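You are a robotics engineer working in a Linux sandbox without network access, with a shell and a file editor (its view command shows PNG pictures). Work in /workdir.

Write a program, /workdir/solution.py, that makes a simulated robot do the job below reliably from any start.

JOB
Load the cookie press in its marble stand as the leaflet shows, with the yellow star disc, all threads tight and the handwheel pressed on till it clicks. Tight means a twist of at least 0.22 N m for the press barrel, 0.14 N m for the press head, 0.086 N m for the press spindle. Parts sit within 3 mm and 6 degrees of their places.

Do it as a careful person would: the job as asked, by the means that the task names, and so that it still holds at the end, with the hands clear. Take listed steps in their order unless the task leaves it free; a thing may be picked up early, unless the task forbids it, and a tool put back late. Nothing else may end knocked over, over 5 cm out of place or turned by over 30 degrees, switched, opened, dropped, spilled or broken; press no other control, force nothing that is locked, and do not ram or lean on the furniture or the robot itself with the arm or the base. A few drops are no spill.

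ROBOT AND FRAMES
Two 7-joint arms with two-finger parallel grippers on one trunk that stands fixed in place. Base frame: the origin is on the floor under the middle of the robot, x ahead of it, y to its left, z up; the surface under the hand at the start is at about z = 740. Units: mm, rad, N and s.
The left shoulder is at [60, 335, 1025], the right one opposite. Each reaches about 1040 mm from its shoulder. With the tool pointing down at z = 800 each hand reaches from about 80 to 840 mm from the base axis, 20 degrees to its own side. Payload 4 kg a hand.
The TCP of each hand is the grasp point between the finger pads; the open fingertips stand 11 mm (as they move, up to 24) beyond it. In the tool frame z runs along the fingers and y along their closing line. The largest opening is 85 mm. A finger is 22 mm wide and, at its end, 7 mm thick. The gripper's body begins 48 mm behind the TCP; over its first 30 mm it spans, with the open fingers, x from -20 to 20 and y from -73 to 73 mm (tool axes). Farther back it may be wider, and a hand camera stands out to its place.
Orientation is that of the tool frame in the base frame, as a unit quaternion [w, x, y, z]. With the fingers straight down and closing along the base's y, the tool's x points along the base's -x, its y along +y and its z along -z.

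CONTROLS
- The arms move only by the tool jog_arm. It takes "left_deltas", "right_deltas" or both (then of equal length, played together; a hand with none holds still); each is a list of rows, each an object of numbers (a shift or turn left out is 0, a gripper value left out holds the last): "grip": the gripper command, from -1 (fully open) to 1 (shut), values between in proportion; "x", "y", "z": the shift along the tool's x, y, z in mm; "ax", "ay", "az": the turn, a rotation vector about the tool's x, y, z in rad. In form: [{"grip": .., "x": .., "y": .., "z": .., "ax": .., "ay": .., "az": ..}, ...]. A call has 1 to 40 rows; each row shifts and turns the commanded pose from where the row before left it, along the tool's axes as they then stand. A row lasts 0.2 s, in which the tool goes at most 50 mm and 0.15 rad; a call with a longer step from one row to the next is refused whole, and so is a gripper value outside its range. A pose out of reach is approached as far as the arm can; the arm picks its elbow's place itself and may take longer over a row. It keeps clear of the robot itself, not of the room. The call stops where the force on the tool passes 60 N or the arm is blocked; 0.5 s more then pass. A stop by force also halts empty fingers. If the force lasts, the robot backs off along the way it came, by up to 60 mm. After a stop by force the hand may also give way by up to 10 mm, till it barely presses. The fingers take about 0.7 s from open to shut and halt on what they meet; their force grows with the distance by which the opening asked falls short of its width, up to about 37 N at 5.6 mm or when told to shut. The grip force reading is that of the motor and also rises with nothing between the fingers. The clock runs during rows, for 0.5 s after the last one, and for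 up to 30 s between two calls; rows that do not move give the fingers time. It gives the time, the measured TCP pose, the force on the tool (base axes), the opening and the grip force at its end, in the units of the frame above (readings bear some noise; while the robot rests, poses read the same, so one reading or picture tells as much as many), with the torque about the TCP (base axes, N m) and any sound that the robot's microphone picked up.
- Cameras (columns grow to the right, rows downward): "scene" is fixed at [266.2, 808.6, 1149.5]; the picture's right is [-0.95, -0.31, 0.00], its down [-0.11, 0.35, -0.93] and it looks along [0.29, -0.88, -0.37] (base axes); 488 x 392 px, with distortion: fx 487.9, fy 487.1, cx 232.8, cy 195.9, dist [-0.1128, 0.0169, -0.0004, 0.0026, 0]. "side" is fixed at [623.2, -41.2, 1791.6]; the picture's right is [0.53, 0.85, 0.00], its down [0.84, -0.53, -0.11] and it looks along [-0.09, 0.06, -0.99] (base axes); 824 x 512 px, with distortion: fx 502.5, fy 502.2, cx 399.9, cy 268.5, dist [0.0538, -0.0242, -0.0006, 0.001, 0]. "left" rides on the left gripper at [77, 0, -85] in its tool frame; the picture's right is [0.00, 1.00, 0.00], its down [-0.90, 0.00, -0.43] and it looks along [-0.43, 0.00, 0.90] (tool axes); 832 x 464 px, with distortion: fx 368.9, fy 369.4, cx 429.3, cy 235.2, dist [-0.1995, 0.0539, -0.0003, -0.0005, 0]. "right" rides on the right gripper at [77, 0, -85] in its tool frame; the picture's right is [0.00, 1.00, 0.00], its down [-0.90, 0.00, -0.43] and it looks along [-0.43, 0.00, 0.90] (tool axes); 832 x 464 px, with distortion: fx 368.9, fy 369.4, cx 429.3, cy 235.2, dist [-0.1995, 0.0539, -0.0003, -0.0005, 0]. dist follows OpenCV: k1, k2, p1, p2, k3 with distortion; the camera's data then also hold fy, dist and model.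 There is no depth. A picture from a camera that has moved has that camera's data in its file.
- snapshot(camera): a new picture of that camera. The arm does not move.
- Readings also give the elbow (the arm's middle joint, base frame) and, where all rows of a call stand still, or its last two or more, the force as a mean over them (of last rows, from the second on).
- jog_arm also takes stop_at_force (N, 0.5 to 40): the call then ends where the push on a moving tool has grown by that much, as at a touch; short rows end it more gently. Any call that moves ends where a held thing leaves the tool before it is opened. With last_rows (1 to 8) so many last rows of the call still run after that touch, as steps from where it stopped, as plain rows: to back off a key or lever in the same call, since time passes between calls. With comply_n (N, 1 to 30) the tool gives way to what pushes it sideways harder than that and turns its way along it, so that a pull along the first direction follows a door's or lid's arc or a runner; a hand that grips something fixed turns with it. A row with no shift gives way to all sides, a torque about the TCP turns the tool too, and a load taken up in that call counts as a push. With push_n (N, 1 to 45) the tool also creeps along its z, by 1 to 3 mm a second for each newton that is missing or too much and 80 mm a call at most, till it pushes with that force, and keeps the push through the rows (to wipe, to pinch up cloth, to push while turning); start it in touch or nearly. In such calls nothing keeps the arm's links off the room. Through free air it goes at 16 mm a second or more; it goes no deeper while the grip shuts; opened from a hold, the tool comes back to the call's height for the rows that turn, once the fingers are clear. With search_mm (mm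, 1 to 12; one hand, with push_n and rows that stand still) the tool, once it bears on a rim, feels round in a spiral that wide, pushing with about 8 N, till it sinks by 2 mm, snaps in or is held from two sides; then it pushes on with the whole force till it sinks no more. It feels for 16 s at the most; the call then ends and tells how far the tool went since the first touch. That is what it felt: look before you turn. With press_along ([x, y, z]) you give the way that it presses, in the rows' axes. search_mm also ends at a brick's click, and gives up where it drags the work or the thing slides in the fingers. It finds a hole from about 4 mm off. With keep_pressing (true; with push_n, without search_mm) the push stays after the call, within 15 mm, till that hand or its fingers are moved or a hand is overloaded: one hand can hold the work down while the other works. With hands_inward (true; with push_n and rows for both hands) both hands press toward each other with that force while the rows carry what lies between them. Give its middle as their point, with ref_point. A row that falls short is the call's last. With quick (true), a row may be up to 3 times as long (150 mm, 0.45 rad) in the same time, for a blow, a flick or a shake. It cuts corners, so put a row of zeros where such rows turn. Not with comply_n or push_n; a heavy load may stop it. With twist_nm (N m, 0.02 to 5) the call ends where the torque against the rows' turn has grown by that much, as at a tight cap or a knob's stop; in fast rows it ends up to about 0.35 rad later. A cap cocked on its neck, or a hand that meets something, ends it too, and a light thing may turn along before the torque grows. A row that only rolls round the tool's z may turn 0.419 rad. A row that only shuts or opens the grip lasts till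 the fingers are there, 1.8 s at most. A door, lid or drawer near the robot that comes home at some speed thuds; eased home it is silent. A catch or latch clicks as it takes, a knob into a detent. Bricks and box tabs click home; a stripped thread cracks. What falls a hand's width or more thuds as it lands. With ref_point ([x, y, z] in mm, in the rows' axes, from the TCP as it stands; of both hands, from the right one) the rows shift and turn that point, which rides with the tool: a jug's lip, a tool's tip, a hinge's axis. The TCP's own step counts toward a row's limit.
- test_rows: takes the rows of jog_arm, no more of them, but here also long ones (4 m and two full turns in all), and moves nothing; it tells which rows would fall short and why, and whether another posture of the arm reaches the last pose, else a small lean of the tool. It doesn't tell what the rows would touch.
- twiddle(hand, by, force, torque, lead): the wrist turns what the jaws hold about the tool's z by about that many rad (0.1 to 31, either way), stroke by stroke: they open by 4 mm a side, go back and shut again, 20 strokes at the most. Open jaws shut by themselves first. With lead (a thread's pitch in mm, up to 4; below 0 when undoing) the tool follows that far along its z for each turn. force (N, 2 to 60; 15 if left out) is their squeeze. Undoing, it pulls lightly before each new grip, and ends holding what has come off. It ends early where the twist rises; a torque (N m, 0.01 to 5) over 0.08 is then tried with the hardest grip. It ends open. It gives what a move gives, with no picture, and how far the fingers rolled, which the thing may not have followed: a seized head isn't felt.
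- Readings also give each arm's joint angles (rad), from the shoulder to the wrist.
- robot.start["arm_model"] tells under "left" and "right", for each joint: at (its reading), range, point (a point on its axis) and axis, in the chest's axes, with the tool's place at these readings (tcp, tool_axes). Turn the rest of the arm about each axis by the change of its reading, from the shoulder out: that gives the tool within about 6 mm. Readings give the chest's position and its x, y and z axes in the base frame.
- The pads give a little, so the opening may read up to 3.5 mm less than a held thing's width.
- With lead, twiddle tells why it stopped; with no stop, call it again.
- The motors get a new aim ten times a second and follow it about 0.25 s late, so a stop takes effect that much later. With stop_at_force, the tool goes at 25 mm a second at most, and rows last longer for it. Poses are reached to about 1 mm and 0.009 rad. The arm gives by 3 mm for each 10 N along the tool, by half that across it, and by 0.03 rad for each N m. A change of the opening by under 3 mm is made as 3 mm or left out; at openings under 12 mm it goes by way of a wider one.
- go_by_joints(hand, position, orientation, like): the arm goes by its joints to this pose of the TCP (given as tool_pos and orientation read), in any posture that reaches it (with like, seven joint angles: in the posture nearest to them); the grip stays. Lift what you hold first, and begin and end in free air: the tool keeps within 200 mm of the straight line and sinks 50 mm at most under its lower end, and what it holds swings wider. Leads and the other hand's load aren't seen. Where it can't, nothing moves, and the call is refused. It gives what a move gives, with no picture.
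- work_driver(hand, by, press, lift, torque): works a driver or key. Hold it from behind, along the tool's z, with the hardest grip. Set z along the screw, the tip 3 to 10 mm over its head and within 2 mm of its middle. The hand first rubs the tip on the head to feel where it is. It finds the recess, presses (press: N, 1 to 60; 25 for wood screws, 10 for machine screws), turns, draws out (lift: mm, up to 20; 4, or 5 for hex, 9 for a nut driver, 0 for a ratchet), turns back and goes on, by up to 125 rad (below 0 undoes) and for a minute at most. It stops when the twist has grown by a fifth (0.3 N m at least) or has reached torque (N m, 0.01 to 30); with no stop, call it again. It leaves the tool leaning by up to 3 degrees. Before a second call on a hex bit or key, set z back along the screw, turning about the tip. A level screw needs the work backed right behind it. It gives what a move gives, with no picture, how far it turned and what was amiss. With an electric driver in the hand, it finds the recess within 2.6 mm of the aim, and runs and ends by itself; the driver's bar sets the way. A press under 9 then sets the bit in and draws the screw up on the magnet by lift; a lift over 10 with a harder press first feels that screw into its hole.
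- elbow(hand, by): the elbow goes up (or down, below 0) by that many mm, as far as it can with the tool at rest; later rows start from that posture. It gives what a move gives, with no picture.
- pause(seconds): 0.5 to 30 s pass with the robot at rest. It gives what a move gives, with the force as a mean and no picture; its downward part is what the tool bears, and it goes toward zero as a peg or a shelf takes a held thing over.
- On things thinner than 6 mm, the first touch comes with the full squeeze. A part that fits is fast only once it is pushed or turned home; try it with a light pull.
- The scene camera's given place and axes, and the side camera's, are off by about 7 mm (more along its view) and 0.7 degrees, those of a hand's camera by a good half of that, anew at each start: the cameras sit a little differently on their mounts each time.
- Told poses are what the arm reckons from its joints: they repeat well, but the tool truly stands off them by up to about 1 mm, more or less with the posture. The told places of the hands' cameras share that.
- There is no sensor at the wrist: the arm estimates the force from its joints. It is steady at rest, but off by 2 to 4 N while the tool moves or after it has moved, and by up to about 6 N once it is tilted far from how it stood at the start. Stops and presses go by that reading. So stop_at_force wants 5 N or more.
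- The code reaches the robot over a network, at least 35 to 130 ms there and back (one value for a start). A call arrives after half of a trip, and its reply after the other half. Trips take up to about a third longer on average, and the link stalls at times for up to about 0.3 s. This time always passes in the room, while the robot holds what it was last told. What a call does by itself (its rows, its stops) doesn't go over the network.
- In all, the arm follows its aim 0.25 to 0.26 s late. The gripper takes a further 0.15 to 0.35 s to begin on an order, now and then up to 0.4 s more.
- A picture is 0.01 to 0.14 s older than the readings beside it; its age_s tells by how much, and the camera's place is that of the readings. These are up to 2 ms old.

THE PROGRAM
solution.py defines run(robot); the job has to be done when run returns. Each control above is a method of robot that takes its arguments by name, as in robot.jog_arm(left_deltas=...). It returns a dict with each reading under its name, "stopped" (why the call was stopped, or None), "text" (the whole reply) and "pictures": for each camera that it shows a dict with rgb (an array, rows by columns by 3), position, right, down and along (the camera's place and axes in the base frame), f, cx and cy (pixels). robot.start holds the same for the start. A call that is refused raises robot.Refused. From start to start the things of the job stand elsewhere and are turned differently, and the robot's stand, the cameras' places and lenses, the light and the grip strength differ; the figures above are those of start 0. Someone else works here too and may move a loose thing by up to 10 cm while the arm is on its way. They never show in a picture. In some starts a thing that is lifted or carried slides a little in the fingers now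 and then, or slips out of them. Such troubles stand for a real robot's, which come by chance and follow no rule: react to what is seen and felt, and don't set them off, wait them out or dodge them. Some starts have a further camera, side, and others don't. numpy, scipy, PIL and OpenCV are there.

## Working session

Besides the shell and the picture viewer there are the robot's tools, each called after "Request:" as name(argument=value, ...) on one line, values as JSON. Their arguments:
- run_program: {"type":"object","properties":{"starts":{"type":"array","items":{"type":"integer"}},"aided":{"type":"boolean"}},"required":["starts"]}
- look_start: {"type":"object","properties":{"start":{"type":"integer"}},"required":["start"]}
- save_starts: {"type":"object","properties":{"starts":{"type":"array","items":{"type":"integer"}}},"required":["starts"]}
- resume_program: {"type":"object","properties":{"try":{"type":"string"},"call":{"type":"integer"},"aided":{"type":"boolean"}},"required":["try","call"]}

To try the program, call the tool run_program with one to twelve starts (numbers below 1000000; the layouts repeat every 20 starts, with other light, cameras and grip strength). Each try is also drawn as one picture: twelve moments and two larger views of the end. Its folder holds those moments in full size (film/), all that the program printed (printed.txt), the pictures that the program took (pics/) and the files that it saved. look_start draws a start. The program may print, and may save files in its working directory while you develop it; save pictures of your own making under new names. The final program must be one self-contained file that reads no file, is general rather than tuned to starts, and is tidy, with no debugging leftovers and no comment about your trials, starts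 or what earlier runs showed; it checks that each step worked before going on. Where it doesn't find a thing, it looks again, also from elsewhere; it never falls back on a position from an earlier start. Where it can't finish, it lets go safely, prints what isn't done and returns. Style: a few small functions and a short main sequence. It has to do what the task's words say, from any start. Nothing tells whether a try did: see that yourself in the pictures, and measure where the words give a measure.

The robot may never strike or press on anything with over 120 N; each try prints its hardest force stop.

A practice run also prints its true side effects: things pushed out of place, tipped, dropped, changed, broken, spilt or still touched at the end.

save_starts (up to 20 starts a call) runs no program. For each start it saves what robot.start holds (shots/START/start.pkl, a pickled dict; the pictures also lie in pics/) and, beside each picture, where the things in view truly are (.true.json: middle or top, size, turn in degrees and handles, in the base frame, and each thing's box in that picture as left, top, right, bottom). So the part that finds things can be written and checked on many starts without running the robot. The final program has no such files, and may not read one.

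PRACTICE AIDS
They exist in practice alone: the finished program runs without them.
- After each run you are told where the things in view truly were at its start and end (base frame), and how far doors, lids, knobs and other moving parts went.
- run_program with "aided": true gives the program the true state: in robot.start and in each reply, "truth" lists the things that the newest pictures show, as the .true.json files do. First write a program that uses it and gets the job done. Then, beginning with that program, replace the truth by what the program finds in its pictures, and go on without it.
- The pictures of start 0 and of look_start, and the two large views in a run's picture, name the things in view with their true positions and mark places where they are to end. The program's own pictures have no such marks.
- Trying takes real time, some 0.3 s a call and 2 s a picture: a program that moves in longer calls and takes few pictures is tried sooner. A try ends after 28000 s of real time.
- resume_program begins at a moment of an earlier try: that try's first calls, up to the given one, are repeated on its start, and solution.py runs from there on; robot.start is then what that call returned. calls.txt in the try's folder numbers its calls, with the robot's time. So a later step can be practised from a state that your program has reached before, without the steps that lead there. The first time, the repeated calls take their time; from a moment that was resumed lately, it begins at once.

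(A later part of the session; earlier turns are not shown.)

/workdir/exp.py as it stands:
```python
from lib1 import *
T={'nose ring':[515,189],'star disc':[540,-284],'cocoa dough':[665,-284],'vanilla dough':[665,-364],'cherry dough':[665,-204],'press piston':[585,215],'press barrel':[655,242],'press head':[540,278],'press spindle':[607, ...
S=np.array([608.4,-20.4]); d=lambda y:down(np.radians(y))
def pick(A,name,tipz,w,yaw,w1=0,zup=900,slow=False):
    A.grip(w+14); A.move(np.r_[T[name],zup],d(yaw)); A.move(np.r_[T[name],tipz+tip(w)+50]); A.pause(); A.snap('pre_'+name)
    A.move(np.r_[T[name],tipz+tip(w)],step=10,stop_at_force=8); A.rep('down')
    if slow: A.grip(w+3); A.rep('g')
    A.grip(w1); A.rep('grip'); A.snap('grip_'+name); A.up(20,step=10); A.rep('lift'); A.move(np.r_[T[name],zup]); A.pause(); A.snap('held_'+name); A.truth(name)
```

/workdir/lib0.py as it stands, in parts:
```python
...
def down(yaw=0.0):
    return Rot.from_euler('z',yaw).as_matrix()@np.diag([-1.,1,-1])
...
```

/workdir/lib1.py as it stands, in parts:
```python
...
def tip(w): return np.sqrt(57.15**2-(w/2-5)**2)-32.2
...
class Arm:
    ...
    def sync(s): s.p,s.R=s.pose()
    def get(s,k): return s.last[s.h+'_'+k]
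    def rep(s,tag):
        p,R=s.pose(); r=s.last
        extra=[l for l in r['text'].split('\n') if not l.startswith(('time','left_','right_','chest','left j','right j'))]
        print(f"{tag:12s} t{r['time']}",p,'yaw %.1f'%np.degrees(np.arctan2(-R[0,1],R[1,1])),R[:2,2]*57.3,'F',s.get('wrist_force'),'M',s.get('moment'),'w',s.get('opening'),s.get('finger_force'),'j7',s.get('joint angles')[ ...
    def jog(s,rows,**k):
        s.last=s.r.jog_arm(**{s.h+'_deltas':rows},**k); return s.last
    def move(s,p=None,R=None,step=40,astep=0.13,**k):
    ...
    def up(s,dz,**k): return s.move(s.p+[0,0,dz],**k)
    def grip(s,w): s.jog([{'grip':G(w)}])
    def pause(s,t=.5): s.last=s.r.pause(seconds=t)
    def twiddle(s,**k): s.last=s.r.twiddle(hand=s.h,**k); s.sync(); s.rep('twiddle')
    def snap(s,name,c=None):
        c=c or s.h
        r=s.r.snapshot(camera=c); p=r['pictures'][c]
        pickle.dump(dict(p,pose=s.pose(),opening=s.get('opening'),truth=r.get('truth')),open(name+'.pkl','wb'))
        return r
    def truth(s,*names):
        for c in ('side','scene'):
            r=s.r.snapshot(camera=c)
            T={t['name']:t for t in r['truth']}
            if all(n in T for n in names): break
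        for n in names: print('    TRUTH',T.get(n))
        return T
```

Request:
resume_program(try="006_start2", call=86, aided=true)

```text
start 2: the program ran to its end; ended at 497 s after 172 calls; force stops 0; side effects: press spindle is still touched; picture: runs/007_start2/film.png
truly, at the start (base frame, mm): marble stand middle [608.0, -20.0, 756.0], turned -2.0 degrees; nose ring middle [515.0, 189.0, 756.0], turned -69.0 degrees; star disc middle [540.0, -284.0, 758.0], turned -90.0 degrees; cocoa dough middle [665.0, -284.0, 757.0], turned -90.0 degrees; vanilla dough middle [665.0, -364.0, 757.0], turned -90.0 degrees; cherry dough middle [665.0, -204.0, 757.0], turned -90.0 degrees; press piston middle [585.0, 215.0, 762.0], turned -69.0 degrees; press barrel middle [655.0, 242.0, 801.0], turned -69.0 degrees; press head middle [540.0, 278.0, 757.0], turned -69.0 degrees; press spindle middle [607.0, 368.0, 791.0], turned -69.0 degrees; press handwheel middle [459.0, 322.0, 758.0], turned -69.0 degrees; flower disc middle [540.0, -204.0, 758.0], turned -90.0 degrees; dough tray middle [615.0, -284.0, 748.0], turned -90.0 degrees; diamond disc middle [540.0, -364.0, 758.0], turned -90.0 degrees; press tray middle [560.0, 281.0, 762.0], turned -69.0 degrees; leaflet middle [869.0, -23.0, 873.0], turned -92.0 degrees
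truly, at the end (base frame, mm): marble stand middle [608.0, -20.0, 756.0], turned -3.0 degrees; nose ring middle [608.0, -19.0, 774.0], turned -63.0 degrees; press barrel middle [608.0, -20.0, 831.0], turned -82.0 degrees; press head middle [608.0, -20.0, 892.0], turned -72.0 degrees; press spindle middle [608.0, -20.0, 947.0], turned -70.0 degrees; press handwheel middle [459.0, 322.0, 758.0], turned -69.0 degrees; diamond disc middle [540.0, -364.0, 758.0], turned -90.0 degrees; flower disc middle [540.0, -204.0, 758.0], turned -90.0 degrees; dough tray middle [615.0, -284.0, 748.0], turned -90.0 degrees; leaflet middle [869.0, -23.0, 873.0], turned -92.0 degrees; press tray middle [560.0, 281.0, 762.0], turned -69.0 degrees
 'foot_top_z': [884.0, 910.0]}
twiddle      t407.7 [608.2 -20.1 905.7] yaw 7.3 [0.31 0.59] F [0.4, -0.1, 1.4] M [-0.21, 0.15, 0.11] w 67.2 0.1 j7 2.262 ['fingers rolled: 3.107', 'strokes: 3']
    TRUTH {'name': 'press head', 'centre': [608.0, -20.0, 895.0], 'size': [54.0, 54.0, 26.0], 'yaw': -65.0, 'tilt': 0, 'foot_top_z': [882.0, 908.0]}
twiddle      t432.7 [608.3 -20.  905.4] yaw 10.6 [0.34 0.03] F [-0.3, -0.1, 2.4] M [0.03, 0.0, 0.04] w 66.9 0.0 j7 2.21 ['fingers rolled: 3.107', 'strokes: 3']
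    TRUTH {'name': 'press head', 'centre': [608.0, -20.0, 894.0], 'size': [54.0, 54.0, 26.0], 'yaw': 117.0, 'tilt': 0, 'foot_top_z': [881.0, 907.0]}
twiddle      t457.7 [607.9 -20.1 904.6] yaw 14.4 [ 0.71 -0.14] F [0.2, 0.5, 1.1] M [-0.3, 0.03, -0.12] w 65.9 0.0 j7 2.143 ['fingers rolled: 3.107', 'strokes: 3']
    TRUTH {'name': 'press head', 'centre': [608.0, -20.0, 892.0], 'size': [54.0, 54.0, 26.0], 'yaw': -61.0, 'tilt': 0, 'foot_top_z': [879.0, 905.0]}
twiddle      t470.5 [608.  -19.8 904.8] yaw 2.9 [ 0.69 -0.21] F [-0.2, 0.3, 1.4] M [0.04, -0.14, 0.05] w 65.9 0.0 j7 2.33 ['fingers rolled: 0.035', 'strokes: 2', 'stopped: the twist at the wrist rose to the torque asked for']
    TRUTH {'name': 'press head', 'centre': [608.0, -20.0, 892.0], 'size': [54.0, 54.0, 26.0], 'yaw': -72.0, 'tilt': 0, 'foot_top_z': [879.0, 905.0]}
down         t483.0 [608.  367.6 836.4] yaw -0.1 [ 0.23 -0.  ] F [-0.5, 0.0, 2.8] M [0.16, 0.04, -0.17] w 37.6 0.0 j7 2.883 []
grip         t484.3 [608.  367.5 836.5] yaw -0.1 [ 0.23 -0.11] F [-0.4, 0.0, 3.2] M [0.12, 0.07, -0.17] w 23.7 50.0 j7 2.883 []
lift         t485.4 [608.6 367.9 856.4] yaw -0.1 [ 0.11 -0.  ] F [0.2, -0.5, 0.6] M [0.13, 0.02, 0.02] w 23.7 51.1 j7 2.896 []
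    TRUTH {'name': 'press spindle', 'centre': [607.0, 368.0, 975.0], 'size': [24.0, 24.0, 94.0], 'yaw': -69.0, 'tilt': 1, 'foot_top_z': [928.0, 1022.0]}
SHORT [ 643.4  -20.4 1010. ] [ 635.6  -19.7 1012.1]
above        t494.3 [ 608.1  -20.2 1005.1] yaw -0.1 [ 0.11 -0.11] F [0.0, -0.5, 1.4] M [-0.02, -0.22, -0.05] w 23.7 50.9 j7 2.471 []
in           t497.2 [608.6 -20.1 992.8] yaw -0.1 [ 0.11 -0.23] F [-3.1, 0.4, 3.3] M [-0.12, -0.4, 0.02] w 23.7 50.8 j7 2.464 ["stopped in row 12 (left hand): the force on the tool changed by as much as was asked; the commanded pose now lies on the row's line, as far along as the tool got"]
    TRUTH {'name': 'press spindle', 'centre': [608.0, -20.0, 947.0], 'size': [24.0, 24.0, 94.0], 'yaw': -70.0, 'tilt': 0, 'foot_top_z': [900.0, 994.0]}
```

```bash
cd /workdir; cat runs/007*/printed.txt | cut -c1-230; tail -1 runs/007*/calls.txt
```

```text
twiddle      t204.5 [609.  -20.4 882.9] yaw -7.1 [-0.22  0.13] F [0.0, -1.3, 1.5] M [0.31, -0.09, -0.05] w 66.4 0.0 j7 2.494 ['fingers rolled: 0.209', 'strokes: 2', 'stopped: the twist at the wrist rose to the torque asked for']
    TRUTH {'name': 'press barrel', 'centre': [608.0, -20.0, 831.0], 'size': [45.0, 45.0, 115.0], 'yaw': -79.0, 'tilt': 0, 'foot_top_z': [774.0, 889.0]}
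    TRUTH {'name': 'marble stand', 'centre': [608.0, -20.0, 756.0], 'size': [160.0, 160.0, 32.0], 'yaw': -3.0, 'tilt': 0, 'foot_top_z': [740.0, 772.0]}
down         t218.8 [ 664.3 -284.8  781.9] yaw 0.2 [-0.11 -0.  ] F [0.0, 0.7, 0.1] M [-0.09, 0.14, -0.03] w 49.6 0.1 j7 2.669 []
g            t220.7 [ 664.4 -284.8  782.1] yaw 0.2 [-0.11 -0.  ] F [0.1, 0.7, 0.2] M [-0.1, 0.13, -0.02] w 39.7 0.1 j7 2.669 []
grip         t221.7 [ 664.4 -284.5  782.3] yaw 0.2 [-0.11 -0.  ] F [-0.2, 0.8, 1.3] M [-0.04, 0.08, 0.06] w 32.8 2.1 j7 2.669 []
lift         t222.7 [ 664.2 -285.   802.4] yaw 0.2 [-0.11 -0.  ] F [0.1, 1.4, -0.5] M [-0.09, 0.17, 0.01] w 32.8 2.4 j7 2.677 []
    TRUTH {'name': 'cocoa dough', 'centre': [665.0, -285.0, 934.0], 'size': [36.0, 36.0, 26.0], 'yaw': -90.0, 'tilt': 0, 'foot_top_z': [921.0, 947.0]}
above        t232.2 [608.1 -20.2 936. ] yaw 0.1 [ 0.11 -0.11] F [0.5, 1.2, -0.8] M [-0.1, 0.25, 0.01] w 32.8 2.2 j7 2.351 []
in           t235.8 [608.  -20.3 915.2] yaw 0.1 [-0.11 -0.11] F [-0.6, 1.4, 1.5] M [-0.08, 0.02, 0.04] w 32.8 1.9 j7 2.342 []
rel          t237.0 [607.8 -20.3 915. ] yaw 0.1 [-0.11 -0.11] F [-0.5, 1.7, 1.8] M [-0.14, 0.04, 0.05] w 44.5 0.0 j7 2.34 ['heard: thud']
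    TRUTH {'name': 'cocoa dough', 'centre': [609.0, -21.0, 787.0], 'size': [36.0, 36.0, 26.0], 'yaw': -89.0, 'tilt': 0, 'foot_top_z': [774.0, 800.0]}
down         t249.2 [ 664.9 -363.9  781.5] yaw 0.2 [-0.    0.11] F [-0.6, 1.5, 0.9] M [-0.09, 0.03, 0.08] w 50.4 0.1 j7 2.758 []
g            t250.3 [ 664.9 -364.   781.5] yaw 0.2 [-0.    0.11] F [-0.6, 1.6, 0.9] M [-0.11, 0.02, 0.07] w 39.7 0.1 j7 2.758 []
grip         t251.7 [ 664.9 -364.   781.8] yaw 0.2 [-0.    0.11] F [-0.6, 1.6, 1.3] M [-0.1, 0.02, 0.1] w 32.8 1.7 j7 2.758 []
lift         t252.9 [ 665.2 -363.7  801.7] yaw 0.2 [-0.    0.11] F [-1.1, 1.2, -1.7] M [-0.12, -0.09, -0.14] w 32.8 2.1 j7 2.77 []
    TRUTH {'name': 'vanilla dough', 'centre': [665.0, -364.0, 935.0], 'size': [36.0, 36.0, 26.0], 'yaw': -90.0, 'tilt': 0, 'foot_top_z': [922.0, 948.0]}
above        t262.9 [608.2 -20.3 936.3] yaw 0.1 [0.11 0.11] F [-0.6, 0.2, 1.4] M [-0.02, -0.02, -0.01] w 32.8 1.8 j7 2.327 []
in           t266.5 [607.8 -19.7 914.1] yaw 0.2 [-0.    0.11] F [-0.7, 0.5, 1.3] M [-0.05, -0.04, 0.0] w 32.8 2.3 j7 2.313 []
rel          t267.7 [607.8 -19.7 914. ] yaw 0.2 [0. 0.] F [-0.7, 0.5, 1.8] M [-0.06, -0.01, 0.01] w 44.5 0.0 j7 2.313 ['heard: thud']
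    TRUTH {'name': 'vanilla dough', 'centre': [609.0, -20.0, 813.0], 'size': [36.0, 36.0, 26.0], 'yaw': -89.0, 'tilt': 0, 'foot_top_z': [800.0, 826.0]}
down         t280.7 [ 664.  -203.8  781.6] yaw 0.2 [-0.    0.11] F [-0.5, 1.6, 0.6] M [-0.19, 0.09, 0.02] w 50.4 0.0 j7 2.529 []
g            t281.9 [ 664.  -203.8  781.6] yaw 0.2 [-0.    0.11] F [-0.6, 1.6, 0.6] M [-0.19, 0.08, 0.03] w 39.7 0.0 j7 2.529 []
grip         t283.2 [ 664.1 -203.8  781.9] yaw 0.2 [-0.    0.11] F [-0.6, 1.5, 1.0] M [-0.17, 0.07, 0.03] w 32.8 1.8 j7 2.529 []
lift         t284.2 [ 664.6 -203.4  802. ] yaw 0.2 [-0.    0.11] F [-0.5, 1.6, 0.4] M [-0.13, 0.03, -0.1] w 32.8 2.1 j7 2.539 []
    TRUTH {'name': 'cherry dough', 'centre': [665.0, -204.0, 934.0], 'size': [36.0, 36.0, 26.0], 'yaw': -90.0, 'tilt': 0, 'foot_top_z': [921.0, 947.0]}
above        t293.4 [607.4 -20.5 934.5] yaw 0.2 [ 0.11 -0.11] F [0.8, -0.2, -0.2] M [0.1, 0.18, -0.06] w 32.8 1.9 j7 2.325 []
in           t296.9 [608.3 -19.9 914.4] yaw 0.2 [0. 0.] F [0.5, -0.1, 0.9] M [0.02, 0.23, 0.03] w 32.8 2.4 j7 2.316 []
rel          t298.2 [608.2 -19.9 914.5] yaw 0.2 [0. 0.] F [0.5, -0.1, 1.2] M [0.02, 0.23, 0.02] w 44.5 0.1 j7 2.316 []
    TRUTH {'name': 'cherry dough', 'centre': [608.0, -19.0, 839.0], 'size': [36.0, 36.0, 26.0], 'yaw': -89.0, 'tilt': 0, 'foot_top_z': [826.0, 852.0]}
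down         t313.7 [583.9 215.6 792. ] yaw -0.0 [-0.11  0.  ] F [0.2, -0.5, 2.0] M [-0.07, -0.01, 0.1] w 30.4 0.1 j7 2.576 []
grip         t315.0 [583.9 215.7 792.1] yaw -0.0 [-0.11  0.  ] F [0.2, -0.5, 2.3] M [-0.06, -0.01, 0.09] w 15.7 50.9 j7 2.576 []
lift         t316.8 [583.7 215.8 811.4] yaw -0.1 [-0.11  0.  ] F [-1.8, 0.6, 2.0] M [-0.19, -0.23, 0.03] w 15.7 51.4 j7 2.587 []
    TRUTH {'name': 'press piston', 'centre': [586.0, 215.0, 929.0], 'size': [37.0, 37.0, 36.0], 'yaw': -69.0, 'tilt': 0, 'foot_top_z': [911.0, 948.0]}
above        t325.4 [608.3 -20.3 943.9] yaw -0.0 [-0.11  0.  ] F [-0.7, 0.7, 1.2] M [-0.07, 0.07, -0.01] w 15.7 50.7 j7 2.409 []
in           t330.7 [607.6 -20.3 914.5] yaw -0.1 [-0.23  0.  ] F [-1.2, -1.0, 0.9] M [-0.06, 0.06, 0.0] w 15.7 51.3 j7 2.393 []
rel          t331.7 [608.1 -20.1 915. ] yaw -0.1 [-0.23  0.  ] F [-0.8, 0.6, 1.5] M [0.17, -0.11, 0.08] w 24.0 0.0 j7 2.393 []
    TRUTH {'name': 'press piston', 'centre': [607.0, -20.0, 870.0], 'size': [37.0, 37.0, 36.0], 'yaw': -71.0, 'tilt': 0, 'foot_top_z': [852.0, 888.0]}
down         t342.3 [539.6 278.5 766.3] yaw -0.1 [-0.11  0.  ] F [-0.6, -0.5, 1.4] M [0.0, -0.02, -0.04] w 68.8 0.1 j7 2.611 []
grip         t344.2 [539.4 278.6 766.3] yaw -0.1 [-0.23  0.  ] F [-0.4, -0.3, 1.6] M [-0.03, 0.0, -0.04] w 53.6 50.8 j7 2.611 []
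lift         t345.2 [539.3 278.1 786.7] yaw -0.1 [-0.23  0.  ] F [0.0, -0.1, 0.8] M [0.06, -0.1, 0.04] w 53.6 49.9 j7 2.625 []
    TRUTH {'name': 'press head', 'centre': [540.0, 278.0, 950.0], 'size': [54.0, 54.0, 26.0], 'yaw': -69.0, 'tilt': 0, 'foot_top_z': [937.0, 963.0]}
above        t355.3 [607.9 -20.6 920.2] yaw -0.1 [-0.23  0.  ] F [0.9, 0.5, -0.2] M [-0.11, 0.3, 0.01] w 53.6 50.3 j7 2.395 []
in           t358.3 [607.6 -20.3 907.5] yaw -0.1 [-0.11  0.  ] F [-1.2, 0.2, 2.6] M [-0.05, 0.01, 0.13] w 53.6 49.7 j7 2.388 ["stopped in row 12 (left hand): the force on the tool changed by as much as was asked; the commanded pos
    TRUTH {'name': 'press head', 'centre': [608.0, -20.0, 898.0], 'size': [54.0, 54.0, 26.0], 'yaw': -70.0, 'tilt': 0, 'foot_top_z': [885.0, 911.0]}
twiddle      t383.3 [608.7 -20.3 906.2] yaw 3.2 [-0.24  0.34] F [-1.3, -0.1, 1.0] M [-0.14, -0.15, -0.06] w 67.5 0.0 j7 2.335 ['fingers rolled: 3.107', 'strokes: 3']
    TRUTH {'name': 'press head', 'centre': [608.0, -20.0, 897.0], 'size': [54.0, 54.0, 26.0], 'yaw': 112.0, 'tilt': 0, 'foot_top_z': [884.0, 910.0]}
twiddle      t407.7 [608.2 -20.1 905.7] yaw 7.3 [0.31 0.59] F [0.4, -0.1, 1.4] M [-0.21, 0.15, 0.11] w 67.2 0.1 j7 2.262 ['fingers rolled: 3.107', 'strokes: 3']
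    TRUTH {'name': 'press head', 'centre': [608.0, -20.0, 895.0], 'size': [54.0, 54.0, 26.0], 'yaw': -65.0, 'tilt': 0, 'foot_top_z': [882.0, 908.0]}
twiddle      t432.7 [608.3 -20.  905.4] yaw 10.6 [0.34 0.03] F [-0.3, -0.1, 2.4] M [0.03, 0.0, 0.04] w 66.9 0.0 j7 2.21 ['fingers rolled: 3.107', 'strokes: 3']
    TRUTH {'name': 'press head', 'centre': [608.0, -20.0, 894.0], 'size': [54.0, 54.0, 26.0], 'yaw': 117.0, 'tilt': 0, 'foot_top_z': [881.0, 907.0]}
twiddle      t457.7 [607.9 -20.1 904.6] yaw 14.4 [ 0.71 -0.14] F [0.2, 0.5, 1.1] M [-0.3, 0.03, -0.12] w 65.9 0.0 j7 2.143 ['fingers rolled: 3.107', 'strokes: 3']
    TRUTH {'name': 'press head', 'centre': [608.0, -20.0, 892.0], 'size': [54.0, 54.0, 26.0], 'yaw': -61.0, 'tilt': 0, 'foot_top_z': [879.0, 905.0]}
twiddle      t470.5 [608.  -19.8 904.8] yaw 2.9 [ 0.69 -0.21] F [-0.2, 0.3, 1.4] M [0.04, -0.14, 0.05] w 65.9 0.0 j7 2.33 ['fingers rolled: 0.035', 'strokes: 2', 'stopped: the twist at the wrist rose to the torque asked for']
    TRUTH {'name': 'press head', 'centre': [608.0, -20.0, 892.0], 'size': [54.0, 54.0, 26.0], 'yaw': -72.0, 'tilt': 0, 'foot_top_z': [879.0, 905.0]}
down         t483.0 [608.  367.6 836.4] yaw -0.1 [ 0.23 -0.  ] F [-0.5, 0.0, 2.8] M [0.16, 0.04, -0.17] w 37.6 0.0 j7 2.883 []
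grip         t484.3 [608.  367.5 836.5] yaw -0.1 [ 0.23 -0.11] F [-0.4, 0.0, 3.2] M [0.12, 0.07, -0.17] w 23.7 50.0 j7 2.883 []
lift         t485.4 [608.6 367.9 856.4] yaw -0.1 [ 0.11 -0.  ] F [0.2, -0.5, 0.6] M [0.13, 0.02, 0.02] w 23.7 51.1 j7 2.896 []
    TRUTH {'name': 'press spindle', 'centre': [607.0, 368.0, 975.0], 'size': [24.0, 24.0, 94.0], 'yaw': -69.0, 'tilt': 1, 'foot_top_z': [928.0, 1022.0]}
SHORT [ 643.4  -20.4 1010. ] [ 635.6  -19.7 1012.1]
above        t494.3 [ 608.1  -20.2 1005.1] yaw -0.1 [ 0.11 -0.11] F [0.0, -0.5, 1.4] M [-0.02, -0.22, -0.05] w 23.7 50.9 j7 2.471 []
in           t497.2 [608.6 -20.1 992.8] yaw -0.1 [ 0.11 -0.23] F [-3.1, 0.4, 3.3] M [-0.12, -0.4, 0.02] w 23.7 50.8 j7 2.464 ["stopped in row 12 (left hand): the force on the tool changed by as much as was asked; the commanded pos
    TRUTH {'name': 'press spindle', 'centre': [608.0, -20.0, 947.0], 'size': [24.0, 24.0, 94.0], 'yaw': -70.0, 'tilt': 0, 'foot_top_z': [900.0, 994.0]}
258 497.3 s snapshot
```

```bash
cd /workdir; cat > solution.py <<'EOF'
import sys; sys.path.insert(0,'/workdir')
from exp import *
def run(robot):
    L=Arm(robot,'left'); R=Arm(robot,'right')
    for i in range(10):
        L.twiddle(by=3.1,lead=3,force=15,torque=0.16); L.truth('press spindle','press head')
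        if 'stopped' in L.last['text']: break
    L.up(50); L.pause(); L.snap('after_spindle')
    L.move(np.r_[S,1040],d(0)); L.move([500,280,1040])
    pick(L,'press handwheel',754,46,0,zup=1030)
    L.move(np.r_[S,1030]); L.pause(); L.snap('look_wheel'); L.rep('above')
    L.move(np.r_[S,995],step=1.5,stop_at_force=6); L.rep('in'); L.snap('in_wheel'); L.truth('press handwheel')
    for i in range(12):
        L.up(-1.5,step=1.5); L.rep('push'); L.truth('press handwheel')
        if 'click' in L.last['text'] or L.get('wrist_force')[2]>40: break
    L.up(-1.5,step=1.5); L.rep('push'); L.truth('press handwheel')
    L.up(5,step=1.5); L.rep('back');L.truth('press handwheel')
    L.grip(70); L.up(30); L.pause(); L.snap('after_wheel'); L.move([450,300,1050])
EOF
```

```text
(no output)
```

Request:
resume_program(try="007_start2", call=258, aided=true)

```text
start 2: the program ran to its end; ended at 716 s after 71 calls; force stops 0; side effects: none; picture: runs/008_start2/film.png
truly, at the start (base frame, mm): marble stand middle [608.0, -20.0, 756.0], turned -2.0 degrees; nose ring middle [515.0, 189.0, 756.0], turned -69.0 degrees; star disc middle [540.0, -284.0, 758.0], turned -90.0 degrees; cocoa dough middle [665.0, -284.0, 757.0], turned -90.0 degrees; vanilla dough middle [665.0, -364.0, 757.0], turned -90.0 degrees; cherry dough middle [665.0, -204.0, 757.0], turned -90.0 degrees; press piston middle [585.0, 215.0, 762.0], turned -69.0 degrees; press barrel middle [655.0, 242.0, 801.0], turned -69.0 degrees; press head middle [540.0, 278.0, 757.0], turned -69.0 degrees; press spindle middle [607.0, 368.0, 791.0], turned -69.0 degrees; press handwheel middle [459.0, 322.0, 758.0], turned -69.0 degrees; flower disc middle [540.0, -204.0, 758.0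], turned -90.0 degrees; dough tray middle [615.0, -284.0, 748.0], turned -90.0 degrees; diamond disc middle [540.0, -364.0, 758.0], turned -90.0 degrees; press tray middle [560.0, 281.0, 762.0], turned -69.0 degrees; leaflet middle [869.0, -23.0, 873.0], turned -92.0 degrees
truly, at the end (base frame, mm): marble stand middle [608.0, -20.0, 756.0], turned -3.0 degrees; nose ring middle [608.0, -20.0, 774.0], turned -65.0 degrees; press barrel middle [608.0, -20.0, 831.0], turned -84.0 degrees; press head middle [608.0, -20.0, 892.0], turned -74.0 degrees; press spindle middle [608.0, -20.0, 935.0], turned -110.0 degrees; press handwheel middle [608.0, -20.0, 987.0], turned -70.0 degrees; diamond disc middle [540.0, -364.0, 758.0], turned -90.0 degrees; flower disc middle [540.0, -204.0, 758.0], turned -90.0 degrees; dough tray middle [615.0, -284.0, 748.0], turned -90.0 degrees; press tray middle [560.0, 281.0, 762.0], turned -69.0 degrees
truly, parts that move: light switch rocker turns from -7 (shut) to 7 (open) degrees: 7 at the start, 7 to 7 on the way, 7 at the end
: -70.0, 'tilt': 0, 'foot_top_z': [972.0, 1001.0]}
push         t702.4 [ 607.4  -20.7 1004.3] yaw 0.2 [ 0.23 -0.23] F [-1.9, 1.7, 14.4] M [-0.12, 0.08, 0.03] w 45.1 50.5 j7 2.447 []
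    TRUTH {'name': 'press handwheel', 'centre': [608.0, -20.0, 986.0], 'size': [46.0, 46.0, 29.0], 'yaw': -70.0, 'tilt': 0, 'foot_top_z': [972.0, 1001.0]}
push         t703.2 [ 607.4  -20.7 1004.3] yaw 0.3 [ 0.34 -0.23] F [-2.4, 2.0, 16.8] M [-0.17, -0.03, -0.04] w 45.1 50.1 j7 2.445 []
    TRUTH {'name': 'press handwheel', 'centre': [608.0, -21.0, 986.0], 'size': [46.0, 46.0, 29.0], 'yaw': -70.0, 'tilt': 0, 'foot_top_z': [972.0, 1001.0]}
SHORT [607.4 -20.7 999.8] [ 607.4  -20.7 1004.2]
push         t704.0 [ 607.4  -20.7 1004.2] yaw 0.3 [ 0.46 -0.34] F [-2.4, 2.1, 18.5] M [-0.16, -0.03, -0.04] w 45.1 50.4 j7 2.445 []
    TRUTH {'name': 'press handwheel', 'centre': [608.0, -20.0, 986.0], 'size': [46.0, 46.0, 29.0], 'yaw': -70.0, 'tilt': 0, 'foot_top_z': [972.0, 1001.0]}
push         t704.8 [ 607.4  -20.7 1004.2] yaw 0.5 [ 0.46 -0.34] F [-2.5, 2.5, 20.8] M [-0.15, 0.0, -0.04] w 45.1 50.4 j7 2.443 []
    TRUTH {'name': 'press handwheel', 'centre': [608.0, -21.0, 986.0], 'size': [46.0, 46.0, 29.0], 'yaw': -70.0, 'tilt': 0, 'foot_top_z': [972.0, 1001.0]}
push         t705.6 [ 607.5  -20.7 1004.2] yaw 0.5 [ 0.46 -0.34] F [-2.6, 2.3, 22.0] M [-0.13, -0.01, -0.04] w 45.1 50.7 j7 2.443 []
    TRUTH {'name': 'press handwheel', 'centre': [608.0, -21.0, 986.0], 'size': [46.0, 46.0, 29.0], 'yaw': -70.0, 'tilt': 0, 'foot_top_z': [972.0, 1001.0]}
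SHORT [607.4 -20.7 999.7] [ 607.5  -20.8 1004.1]
push         t706.5 [ 607.5  -20.8 1004.1] yaw 0.5 [ 0.57 -0.34] F [-3.1, 2.7, 24.3] M [-0.14, -0.04, -0.05] w 45.1 50.6 j7 2.442 []
    TRUTH {'name': 'press handwheel', 'centre': [608.0, -21.0, 986.0], 'size': [46.0, 46.0, 29.0], 'yaw': -70.0, 'tilt': 0, 'foot_top_z': [972.0, 1001.0]}
push         t707.3 [ 607.6  -20.8 1004.1] yaw 0.5 [ 0.69 -0.34] F [-3.3, 2.7, 25.6] M [-0.1, -0.05, -0.04] w 45.1 50.1 j7 2.442 []
    TRUTH {'name': 'press handwheel', 'centre': [609.0, -21.0, 986.0], 'size': [46.0, 46.0, 29.0], 'yaw': -70.0, 'tilt': 1, 'foot_top_z': [972.0, 1001.0]}
back         t708.7 [ 607.6  -20.8 1004.2] yaw 0.3 [ 0.46 -0.34] F [-2.8, 2.1, 19.4] M [-0.14, -0.08, -0.04] w 45.1 51.0 j7 2.443 []
    TRUTH {'name': 'press handwheel', 'centre': [609.0, -21.0, 986.0], 'size': [46.0, 46.0, 29.0], 'yaw': -70.0, 'tilt': 0, 'foot_top_z': [972.0, 1001.0]}
SHORT [ 607.5  -20.8 1037.6] [ 608.   -21.2 1019.3]
```

```bash
cd /workdir; cat runs/008*/printed.txt | cut -c1-260; tail -1 runs/008*/calls.txt
```

```text
twiddle      t521.6 [608.6 -19.4 991.3] yaw 3.6 [-0.23 -0.12] F [-0.9, -1.1, 1.4] M [-0.03, -0.05, 0.04] w 34.7 0.0 j7 2.405 ['fingers rolled: 3.107', 'strokes: 3']
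    TRUTH {'name': 'press spindle', 'centre': [608.0, -20.0, 945.0], 'size': [24.0, 24.0, 94.0], 'yaw': 113.0, 'tilt': 0, 'foot_top_z': [898.0, 992.0]}
    TRUTH {'name': 'press head', 'centre': [608.0, -20.0, 892.0], 'size': [54.0, 54.0, 26.0], 'yaw': -73.0, 'tilt': 0, 'foot_top_z': [879.0, 905.0]}
twiddle      t546.0 [608.8 -19.3 989.6] yaw 7.1 [-0.24  0.21] F [-0.3, 0.6, 0.9] M [-0.13, 0.08, -0.09] w 34.7 0.0 j7 2.347 ['fingers rolled: 3.107', 'strokes: 3']
    TRUTH {'name': 'press spindle', 'centre': [608.0, -20.0, 943.0], 'size': [24.0, 24.0, 94.0], 'yaw': -65.0, 'tilt': 0, 'foot_top_z': [896.0, 990.0]}
    TRUTH {'name': 'press head', 'centre': [608.0, -20.0, 892.0], 'size': [54.0, 54.0, 26.0], 'yaw': -74.0, 'tilt': 0, 'foot_top_z': [879.0, 905.0]}
twiddle      t571.0 [608.6 -19.4 987.9] yaw 10.9 [0. 0.] F [-0.4, -1.0, 1.6] M [0.25, -0.01, 0.02] w 34.7 0.1 j7 2.279 ['fingers rolled: 3.107', 'strokes: 3']
    TRUTH {'name': 'press spindle', 'centre': [608.0, -20.0, 941.0], 'size': [24.0, 24.0, 94.0], 'yaw': 118.0, 'tilt': 0, 'foot_top_z': [894.0, 988.0]}
    TRUTH {'name': 'press head', 'centre': [608.0, -20.0, 892.0], 'size': [54.0, 54.0, 26.0], 'yaw': -75.0, 'tilt': 0, 'foot_top_z': [879.0, 905.0]}
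twiddle      t595.0 [608.  -19.8 986.1] yaw 14.3 [0.2  0.26] F [-0.8, -0.9, 1.7] M [0.18, -0.12, -0.17] w 34.7 0.1 j7 2.218 ['fingers rolled: 3.107', 'strokes: 3']
    TRUTH {'name': 'press spindle', 'centre': [608.0, -20.0, 939.0], 'size': [24.0, 24.0, 94.0], 'yaw': -60.0, 'tilt': 0, 'foot_top_z': [892.0, 986.0]}
    TRUTH {'name': 'press head', 'centre': [608.0, -20.0, 892.0], 'size': [54.0, 54.0, 26.0], 'yaw': -75.0, 'tilt': 0, 'foot_top_z': [879.0, 905.0]}
twiddle      t619.1 [607.5 -20.3 984.3] yaw 17.7 [0.32 0.17] F [-1.9, -1.7, 1.8] M [0.14, -0.2, -0.04] w 34.7 0.0 j7 2.157 ['fingers rolled: 3.107', 'strokes: 3']
    TRUTH {'name': 'press spindle', 'centre': [608.0, -20.0, 937.0], 'size': [24.0, 24.0, 94.0], 'yaw': 122.0, 'tilt': 0, 'foot_top_z': [890.0, 984.0]}
    TRUTH {'name': 'press head', 'centre': [608.0, -20.0, 892.0], 'size': [54.0, 54.0, 26.0], 'yaw': -75.0, 'tilt': 0, 'foot_top_z': [879.0, 905.0]}
twiddle      t643.3 [608.4 -19.4 982.9] yaw 21.4 [ 0.76 -0.32] F [-0.1, -0.5, 1.1] M [0.22, 0.16, 0.09] w 34.7 0.0 j7 2.094 ['fingers rolled: 3.107', 'strokes: 3']
    TRUTH {'name': 'press spindle', 'centre': [608.0, -20.0, 935.0], 'size': [24.0, 24.0, 94.0], 'yaw': -56.0, 'tilt': 0, 'foot_top_z': [888.0, 982.0]}
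    TRUTH {'name': 'press head', 'centre': [608.0, -20.0, 892.0], 'size': [54.0, 54.0, 26.0], 'yaw': -75.0, 'tilt': 0, 'foot_top_z': [879.0, 905.0]}
twiddle      t665.3 [608.1 -19.8 982. ] yaw 85.5 [ 0.87 -0.44] F [-0.5, 0.7, 2.2] M [-0.21, -0.04, -0.18] w 34.7 0.1 j7 1.026 ['fingers rolled: 0.838', 'strokes: 3', 'stopped: the twist at the wrist rose to the torque asked for']
    TRUTH {'name': 'press spindle', 'centre': [608.0, -20.0, 935.0], 'size': [24.0, 24.0, 94.0], 'yaw': -110.0, 'tilt': 0, 'foot_top_z': [888.0, 982.0]}
    TRUTH {'name': 'press head', 'centre': [608.0, -20.0, 892.0], 'size': [54.0, 54.0, 26.0], 'yaw': -74.0, 'tilt': 0, 'foot_top_z': [879.0, 905.0]}
down         t682.0 [458.4 320.5 776.3] yaw 0.3 [-0.    0.11] F [-1.5, 0.3, 1.9] M [0.0, -0.17, 0.06] w 60.0 0.0 j7 2.716 []
grip         t683.9 [458.3 320.5 776.4] yaw 0.2 [-0.    0.11] F [-1.5, 0.2, 2.0] M [0.02, -0.18, 0.05] w 45.1 50.5 j7 2.716 []
lift         t684.9 [458.2 320.4 796.3] yaw 0.2 [-0.    0.11] F [-0.9, 1.2, 1.1] M [-0.27, -0.14, -0.06] w 45.1 50.3 j7 2.735 []
    TRUTH {'name': 'press handwheel', 'centre': [458.0, 321.0, 1013.0], 'size': [46.0, 46.0, 29.0], 'yaw': -70.0, 'tilt': 0, 'foot_top_z': [998.0, 1027.0]}
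above        t691.6 [ 607.6  -20.9 1030.2] yaw 0.2 [-0.    0.11] F [-0.4, 0.3, 2.0] M [-0.12, -0.03, -0.08] w 45.1 50.3 j7 2.48 []
in           t696.6 [ 607.6  -20.8 1004.6] yaw 0.2 [-0.11  0.11] F [-1.4, 0.5, 3.4] M [-0.09, -0.19, 0.01] w 45.1 49.6 j7 2.452 ["stopped in row 22 (left hand): the force on the tool changed by as much as was asked; the commanded pose now lies on the row's lin
    TRUTH {'name': 'press handwheel', 'centre': [608.0, -20.0, 987.0], 'size': [46.0, 46.0, 29.0], 'yaw': -70.0, 'tilt': 0, 'foot_top_z': [972.0, 1001.0]}
push         t697.5 [ 607.5  -20.6 1004.5] yaw 0.3 [-0.11 -0.  ] F [-1.3, 0.4, 4.1] M [-0.12, -0.21, 0.01] w 45.1 50.4 j7 2.452 []
    TRUTH {'name': 'press handwheel', 'centre': [608.0, -20.0, 987.0], 'size': [46.0, 46.0, 29.0], 'yaw': -70.0, 'tilt': 0, 'foot_top_z': [972.0, 1001.0]}
push         t698.3 [ 607.6  -21.2 1004.4] yaw 0.3 [0. 0.] F [-2.0, 1.3, 6.9] M [-0.12, -0.14, -0.04] w 45.1 50.6 j7 2.45 []
    TRUTH {'name': 'press handwheel', 'centre': [608.0, -21.0, 987.0], 'size': [46.0, 46.0, 29.0], 'yaw': -70.0, 'tilt': 0, 'foot_top_z': [972.0, 1001.0]}
SHORT [ 607.6  -20.8 1000.1] [ 607.5  -20.9 1004.4]
push         t699.1 [ 607.5  -20.9 1004.4] yaw 0.3 [0. 0.] F [-2.0, 1.1, 7.8] M [-0.13, -0.04, 0.01] w 45.1 50.2 j7 2.45 []
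    TRUTH {'name': 'press handwheel', 'centre': [608.0, -21.0, 987.0], 'size': [46.0, 46.0, 29.0], 'yaw': -70.0, 'tilt': 0, 'foot_top_z': [972.0, 1001.0]}
push         t699.9 [ 607.4  -20.7 1004.3] yaw 0.2 [ 0.11 -0.11] F [-2.1, 0.9, 9.8] M [-0.11, -0.04, 0.02] w 45.1 50.1 j7 2.449 []
    TRUTH {'name': 'press handwheel', 'centre': [608.0, -20.0, 986.0], 'size': [46.0, 46.0, 29.0], 'yaw': -70.0, 'tilt': 0, 'foot_top_z': [972.0, 1001.0]}
push         t700.8 [ 607.5  -21.  1004.3] yaw 0.2 [ 0.11 -0.11] F [-2.3, 1.7, 11.3] M [-0.11, -0.05, -0.01] w 45.1 50.6 j7 2.449 []
    TRUTH {'name': 'press handwheel', 'centre': [608.0, -21.0, 987.0], 'size': [46.0, 46.0, 29.0], 'yaw': -70.0, 'tilt': 0, 'foot_top_z': [972.0, 1001.0]}
SHORT [607.5 -20.9 999.9] [ 607.4  -20.7 1004.3]
push         t701.6 [ 607.4  -20.7 1004.3] yaw 0.2 [ 0.23 -0.23] F [-2.1, 1.8, 13.1] M [-0.13, 0.05, 0.02] w 45.1 49.9 j7 2.447 []
    TRUTH {'name': 'press handwheel', 'centre': [608.0, -21.0, 986.0], 'size': [46.0, 46.0, 29.0], 'yaw': -70.0, 'tilt': 0, 'foot_top_z': [972.0, 1001.0]}
push         t702.4 [ 607.4  -20.7 1004.3] yaw 0.2 [ 0.23 -0.23] F [-1.9, 1.7, 14.4] M [-0.12, 0.08, 0.03] w 45.1 50.5 j7 2.447 []
    TRUTH {'name': 'press handwheel', 'centre': [608.0, -20.0, 986.0], 'size': [46.0, 46.0, 29.0], 'yaw': -70.0, 'tilt': 0, 'foot_top_z': [972.0, 1001.0]}
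push         t703.2 [ 607.4  -20.7 1004.3] yaw 0.3 [ 0.34 -0.23] F [-2.4, 2.0, 16.8] M [-0.17, -0.03, -0.04] w 45.1 50.1 j7 2.445 []
    TRUTH {'name': 'press handwheel', 'centre': [608.0, -21.0, 986.0], 'size': [46.0, 46.0, 29.0], 'yaw': -70.0, 'tilt': 0, 'foot_top_z': [972.0, 1001.0]}
SHORT [607.4 -20.7 999.8] [ 607.4  -20.7 1004.2]
push         t704.0 [ 607.4  -20.7 1004.2] yaw 0.3 [ 0.46 -0.34] F [-2.4, 2.1, 18.5] M [-0.16, -0.03, -0.04] w 45.1 50.4 j7 2.445 []
    TRUTH {'name': 'press handwheel', 'centre': [608.0, -20.0, 986.0], 'size': [46.0, 46.0, 29.0], 'yaw': -70.0, 'tilt': 0, 'foot_top_z': [972.0, 1001.0]}
push         t704.8 [ 607.4  -20.7 1004.2] yaw 0.5 [ 0.46 -0.34] F [-2.5, 2.5, 20.8] M [-0.15, 0.0, -0.04] w 45.1 50.4 j7 2.443 []
    TRUTH {'name': 'press handwheel', 'centre': [608.0, -21.0, 986.0], 'size': [46.0, 46.0, 29.0], 'yaw': -70.0, 'tilt': 0, 'foot_top_z': [972.0, 1001.0]}
push         t705.6 [ 607.5  -20.7 1004.2] yaw 0.5 [ 0.46 -0.34] F [-2.6, 2.3, 22.0] M [-0.13, -0.01, -0.04] w 45.1 50.7 j7 2.443 []
    TRUTH {'name': 'press handwheel', 'centre': [608.0, -21.0, 986.0], 'size': [46.0, 46.0, 29.0], 'yaw': -70.0, 'tilt': 0, 'foot_top_z': [972.0, 1001.0]}
SHORT [607.4 -20.7 999.7] [ 607.5  -20.8 1004.1]
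push         t706.5 [ 607.5  -20.8 1004.1] yaw 0.5 [ 0.57 -0.34] F [-3.1, 2.7, 24.3] M [-0.14, -0.04, -0.05] w 45.1 50.6 j7 2.442 []
    TRUTH {'name': 'press handwheel', 'centre': [608.0, -21.0, 986.0], 'size': [46.0, 46.0, 29.0], 'yaw': -70.0, 'tilt': 0, 'foot_top_z': [972.0, 1001.0]}
push         t707.3 [ 607.6  -20.8 1004.1] yaw 0.5 [ 0.69 -0.34] F [-3.3, 2.7, 25.6] M [-0.1, -0.05, -0.04] w 45.1 50.1 j7 2.442 []
    TRUTH {'name': 'press handwheel', 'centre': [609.0, -21.0, 986.0], 'size': [46.0, 46.0, 29.0], 'yaw': -70.0, 'tilt': 1, 'foot_top_z': [972.0, 1001.0]}
back         t708.7 [ 607.6  -20.8 1004.2] yaw 0.3 [ 0.46 -0.34] F [-2.8, 2.1, 19.4] M [-0.14, -0.08, -0.04] w 45.1 51.0 j7 2.443 []
    TRUTH {'name': 'press handwheel', 'centre': [609.0, -21.0, 986.0], 'size': [46.0, 46.0, 29.0], 'yaw': -70.0, 'tilt': 0, 'foot_top_z': [972.0, 1001.0]}
SHORT [ 607.5  -20.8 1037.6] [ 608.   -21.2 1019.3]
329 715.8 s jog_arm
```

```bash
cd /workdir; cat >> lib1.py <<'EOF'
def lean(yaw,tilt): return down(np.radians(yaw))@Rot.from_euler('y',-tilt,degrees=True).as_matrix()
def follow(s,poses,**k):
    rows=[];p,R=s.p,s.R
    for q,Q in poses:
        rows.append(dict(zip(('x','y','z','ax','ay','az'),map(float,np.r_[R.T@(q-p),Rot.from_matrix(R.T@Q).as_rotvec()])))); p,R=q,Q
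    r=s.jog(rows,**k)
    if r['stopped']: s.sync()
    else: s.p,s.R=p,R
    return r
def swing(s,c,ang,dz,astep=.14,**k):
    n=int(np.ceil(abs(ang)/astep)); poses=[]
    for i in range(1,n+1):
        Z=Rot.from_euler('z',ang*i/n).as_matrix()
        poses.append((np.r_[c,0]+Z@(s.p-np.r_[c,0])+[0,0,dz*i/n],Z@s.R))
    return follow(s,poses,**k)
EOF
cat > solution.py <<'EOF'
import sys; sys.path.insert(0,'/workdir')
from exp import *
def run(robot):
    L=Arm(robot,'left'); R=Arm(robot,'right')
    a=np.radians(60)
    swing(L,S,-.5,-.3); L.rep('first'); L.grip(34); L.truth('press spindle')
    z=975-.3
    def at(yaw,z):
        Q=lean(yaw,22); return np.r_[S,z]-Q[:,2]*(tip(24)-9),Q
    L.move(*at(30,z))
    for i in range(22):
        L.grip(21); m0=L.get('moment')[2]
        swing(L,S,-a,-4/6,twist_nm=0.3); L.rep(f'stroke{i}'); st=L.last['stopped']; m1=L.get('moment')[2]
        yaw=np.degrees(np.arctan2(-L.R[0,1],L.R[1,1]))
        L.grip(31); m2=L.get('moment')[2]; print('   Mz',m0,m1,m2,L.get('joint angles'))
        if i%3==0 or i>16: L.truth('press spindle','marble stand')
        z=max(z-4/360*(30-yaw),963)
        swing(L,S,np.radians(30-yaw),0)
        L.move(*at(30,z))
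    for w in(22,21,19,0):
        L.grip(w); m0=L.get('moment')[2]
        for k in range(4):
            swing(L,S,-.06,0); L.rep(f'over{w}')
        L.truth('press spindle','press head','marble stand')
        L.grip(31); L.rep('open'); L.move(*at(30,z))
    L.up(50)
    L.move(np.r_[S,1040],d(0)); L.move([500,280,1040])
    pick(L,'press handwheel',754,46,0,zup=1030)
    L.move(np.r_[S,1030]); L.rep('above')
    L.move(np.r_[S,995],step=1.5,stop_at_force=6); L.rep('in'); L.truth('press handwheel')
    for f in(15,25,30,35,40,45):
        L.jog([{'z':0}]*8,push_n=f); L.rep(f'push{f}'); L.truth('press handwheel')
        if 'click' in L.last['text']: break
    L.pause(); L.rep('after'); L.sync()
    L.up(5,step=1.5); L.rep('back');L.truth('press handwheel')
EOF
```

```text
(no output)
```

Request:
resume_program(try="007_start2", call=258, aided=true)

```text
start 2: the program ran to its end; ended at 750 s after 191 calls; force stops 0; side effects: press handle is still touched; picture: runs/009_start2/film.png
truly, at the start (base frame, mm): marble stand middle [608.0, -20.0, 756.0], turned -2.0 degrees; nose ring middle [515.0, 189.0, 756.0], turned -69.0 degrees; star disc middle [540.0, -284.0, 758.0], turned -90.0 degrees; cocoa dough middle [665.0, -284.0, 757.0], turned -90.0 degrees; vanilla dough middle [665.0, -364.0, 757.0], turned -90.0 degrees; cherry dough middle [665.0, -204.0, 757.0], turned -90.0 degrees; press piston middle [585.0, 215.0, 762.0], turned -69.0 degrees; press barrel middle [655.0, 242.0, 801.0], turned -69.0 degrees; press head middle [540.0, 278.0, 757.0], turned -69.0 degrees; press spindle middle [607.0, 368.0, 791.0], turned -69.0 degrees; press handwheel middle [459.0, 322.0, 758.0], turned -69.0 degrees; flower disc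 middle [540.0, -204.0, 758.0], turned -90.0 degrees; dough tray middle [615.0, -284.0, 748.0], turned -90.0 degrees; diamond disc middle [540.0, -364.0, 758.0], turned -90.0 degrees; press tray middle [560.0, 281.0, 762.0], turned -69.0 degrees; leaflet middle [869.0, -23.0, 873.0], turned -92.0 degrees
truly, at the end (base frame, mm): marble stand middle [608.0, -20.0, 756.0], turned -3.0 degrees; nose ring middle [608.0, -20.0, 774.0], turned -65.0 degrees; press barrel middle [608.0, -20.0, 832.0], turned -85.0 degrees; press head middle [609.0, -21.0, 893.0], turned -75.0 degrees; press spindle middle [609.0, -21.0, 935.0], turned -143.0 degrees; press handwheel middle [609.0, -21.0, 986.0], turned -70.0 degrees; diamond disc middle [540.0, -364.0, 758.0], turned -90.0 degrees; flower disc middle [540.0, -204.0, 758.0], turned -90.0 degrees; dough tray middle [615.0, -284.0, 748.0], turned -90.0 degrees; leaflet middle [869.0, -23.0, 873.0], turned -92.0 degrees; press tray middle [560.0, 281.0, 762.0], turned -69.0 degrees
in row 21 (left hand): the force on the tool changed by as much as was asked; the commanded pose now lies on the row's line, as far along as the tool got"]
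    TRUTH {'name': 'press handwheel', 'centre': [608.0, -21.0, 987.0], 'size': [46.0, 46.0, 29.0], 'yaw': -70.0, 'tilt': 1, 'foot_top_z': [972.0, 1002.0]}
push15       t736.2 [ 608.9  -21.5 1004.7] yaw -0.2 [ 0.23 -0.57] F [0.1, 0.7, 14.1] M [-0.06, 0.07, 0.0] w 45.1 50.5 j7 2.457 []
    TRUTH {'name': 'press handwheel', 'centre': [608.0, -21.0, 986.0], 'size': [46.0, 46.0, 29.0], 'yaw': -70.0, 'tilt': 1, 'foot_top_z': [972.0, 1001.0]}
push25       t738.4 [ 609.   -21.4 1004.5] yaw -0.1 [ 0.57 -0.69] F [-0.3, 1.7, 24.2] M [0.04, 0.13, 0.0] w 45.1 51.0 j7 2.452 []
    TRUTH {'name': 'press handwheel', 'centre': [608.0, -21.0, 986.0], 'size': [46.0, 46.0, 29.0], 'yaw': -70.0, 'tilt': 1, 'foot_top_z': [971.0, 1001.0]}
push30       t740.6 [ 608.6  -21.4 1003.7] yaw 0.1 [ 0.8 -0.8] F [0.5, 3.3, 30.1] M [-0.02, 0.31, -0.12] w 45.1 50.3 j7 2.447 ['heard: snap']
    TRUTH {'name': 'press handwheel', 'centre': [608.0, -21.0, 986.0], 'size': [46.0, 46.0, 29.0], 'yaw': -70.0, 'tilt': 1, 'foot_top_z': [971.0, 1001.0]}
push35       t742.9 [ 608.8  -21.4 1003.7] yaw 0.1 [ 1.03 -0.92] F [0.0, 3.8, 35.0] M [0.06, 0.32, -0.1] w 45.1 50.8 j7 2.443 []
    TRUTH {'name': 'press handwheel', 'centre': [608.0, -21.0, 986.0], 'size': [46.0, 46.0, 29.0], 'yaw': -70.0, 'tilt': 0, 'foot_top_z': [971.0, 1000.0]}
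push40       t745.1 [ 609.1  -21.4 1003.6] yaw 0.2 [ 1.26 -0.91] F [-0.8, 4.1, 39.6] M [0.09, 0.31, -0.06] w 45.1 50.6 j7 2.442 []
    TRUTH {'name': 'press handwheel', 'centre': [609.0, -21.0, 986.0], 'size': [46.0, 46.0, 29.0], 'yaw': -70.0, 'tilt': 0, 'foot_top_z': [971.0, 1000.0]}
push45       t747.3 [ 609.6  -21.3 1003.6] yaw 0.2 [ 1.61 -0.91] F [-1.5, 4.8, 44.0] M [0.11, 0.28, -0.06] w 45.1 50.3 j7 2.44 []
    TRUTH {'name': 'press handwheel', 'centre': [609.0, -21.0, 986.0], 'size': [46.0, 46.0, 29.0], 'yaw': -70.0, 'tilt': 0, 'foot_top_z': [971.0, 1000.0]}
after        t748.4 [ 609.6  -21.3 1003.6] yaw 0.2 [ 1.61 -0.91] F [-1.5, 4.5, 44.2] M [0.15, 0.26, -0.06] w 45.1 50.3 j7 2.44 []
SHORT [ 609.6  -21.3 1008.6] [ 609.7  -21.2 1003.6]
back         t749.8 [ 609.7  -21.2 1003.6] yaw 0.2 [ 1.49 -0.91] F [-0.6, 3.2, 39.1] M [0.24, 0.33, -0.01] w 45.1 50.5 j7 2.44 []
    TRUTH {'name': 'press handwheel', 'centre': [609.0, -21.0, 986.0], 'size': [46.0, 46.0, 29.0], 'yaw': -70.0, 'tilt': 0, 'foot_top_z': [971.0, 1000.0]}
```

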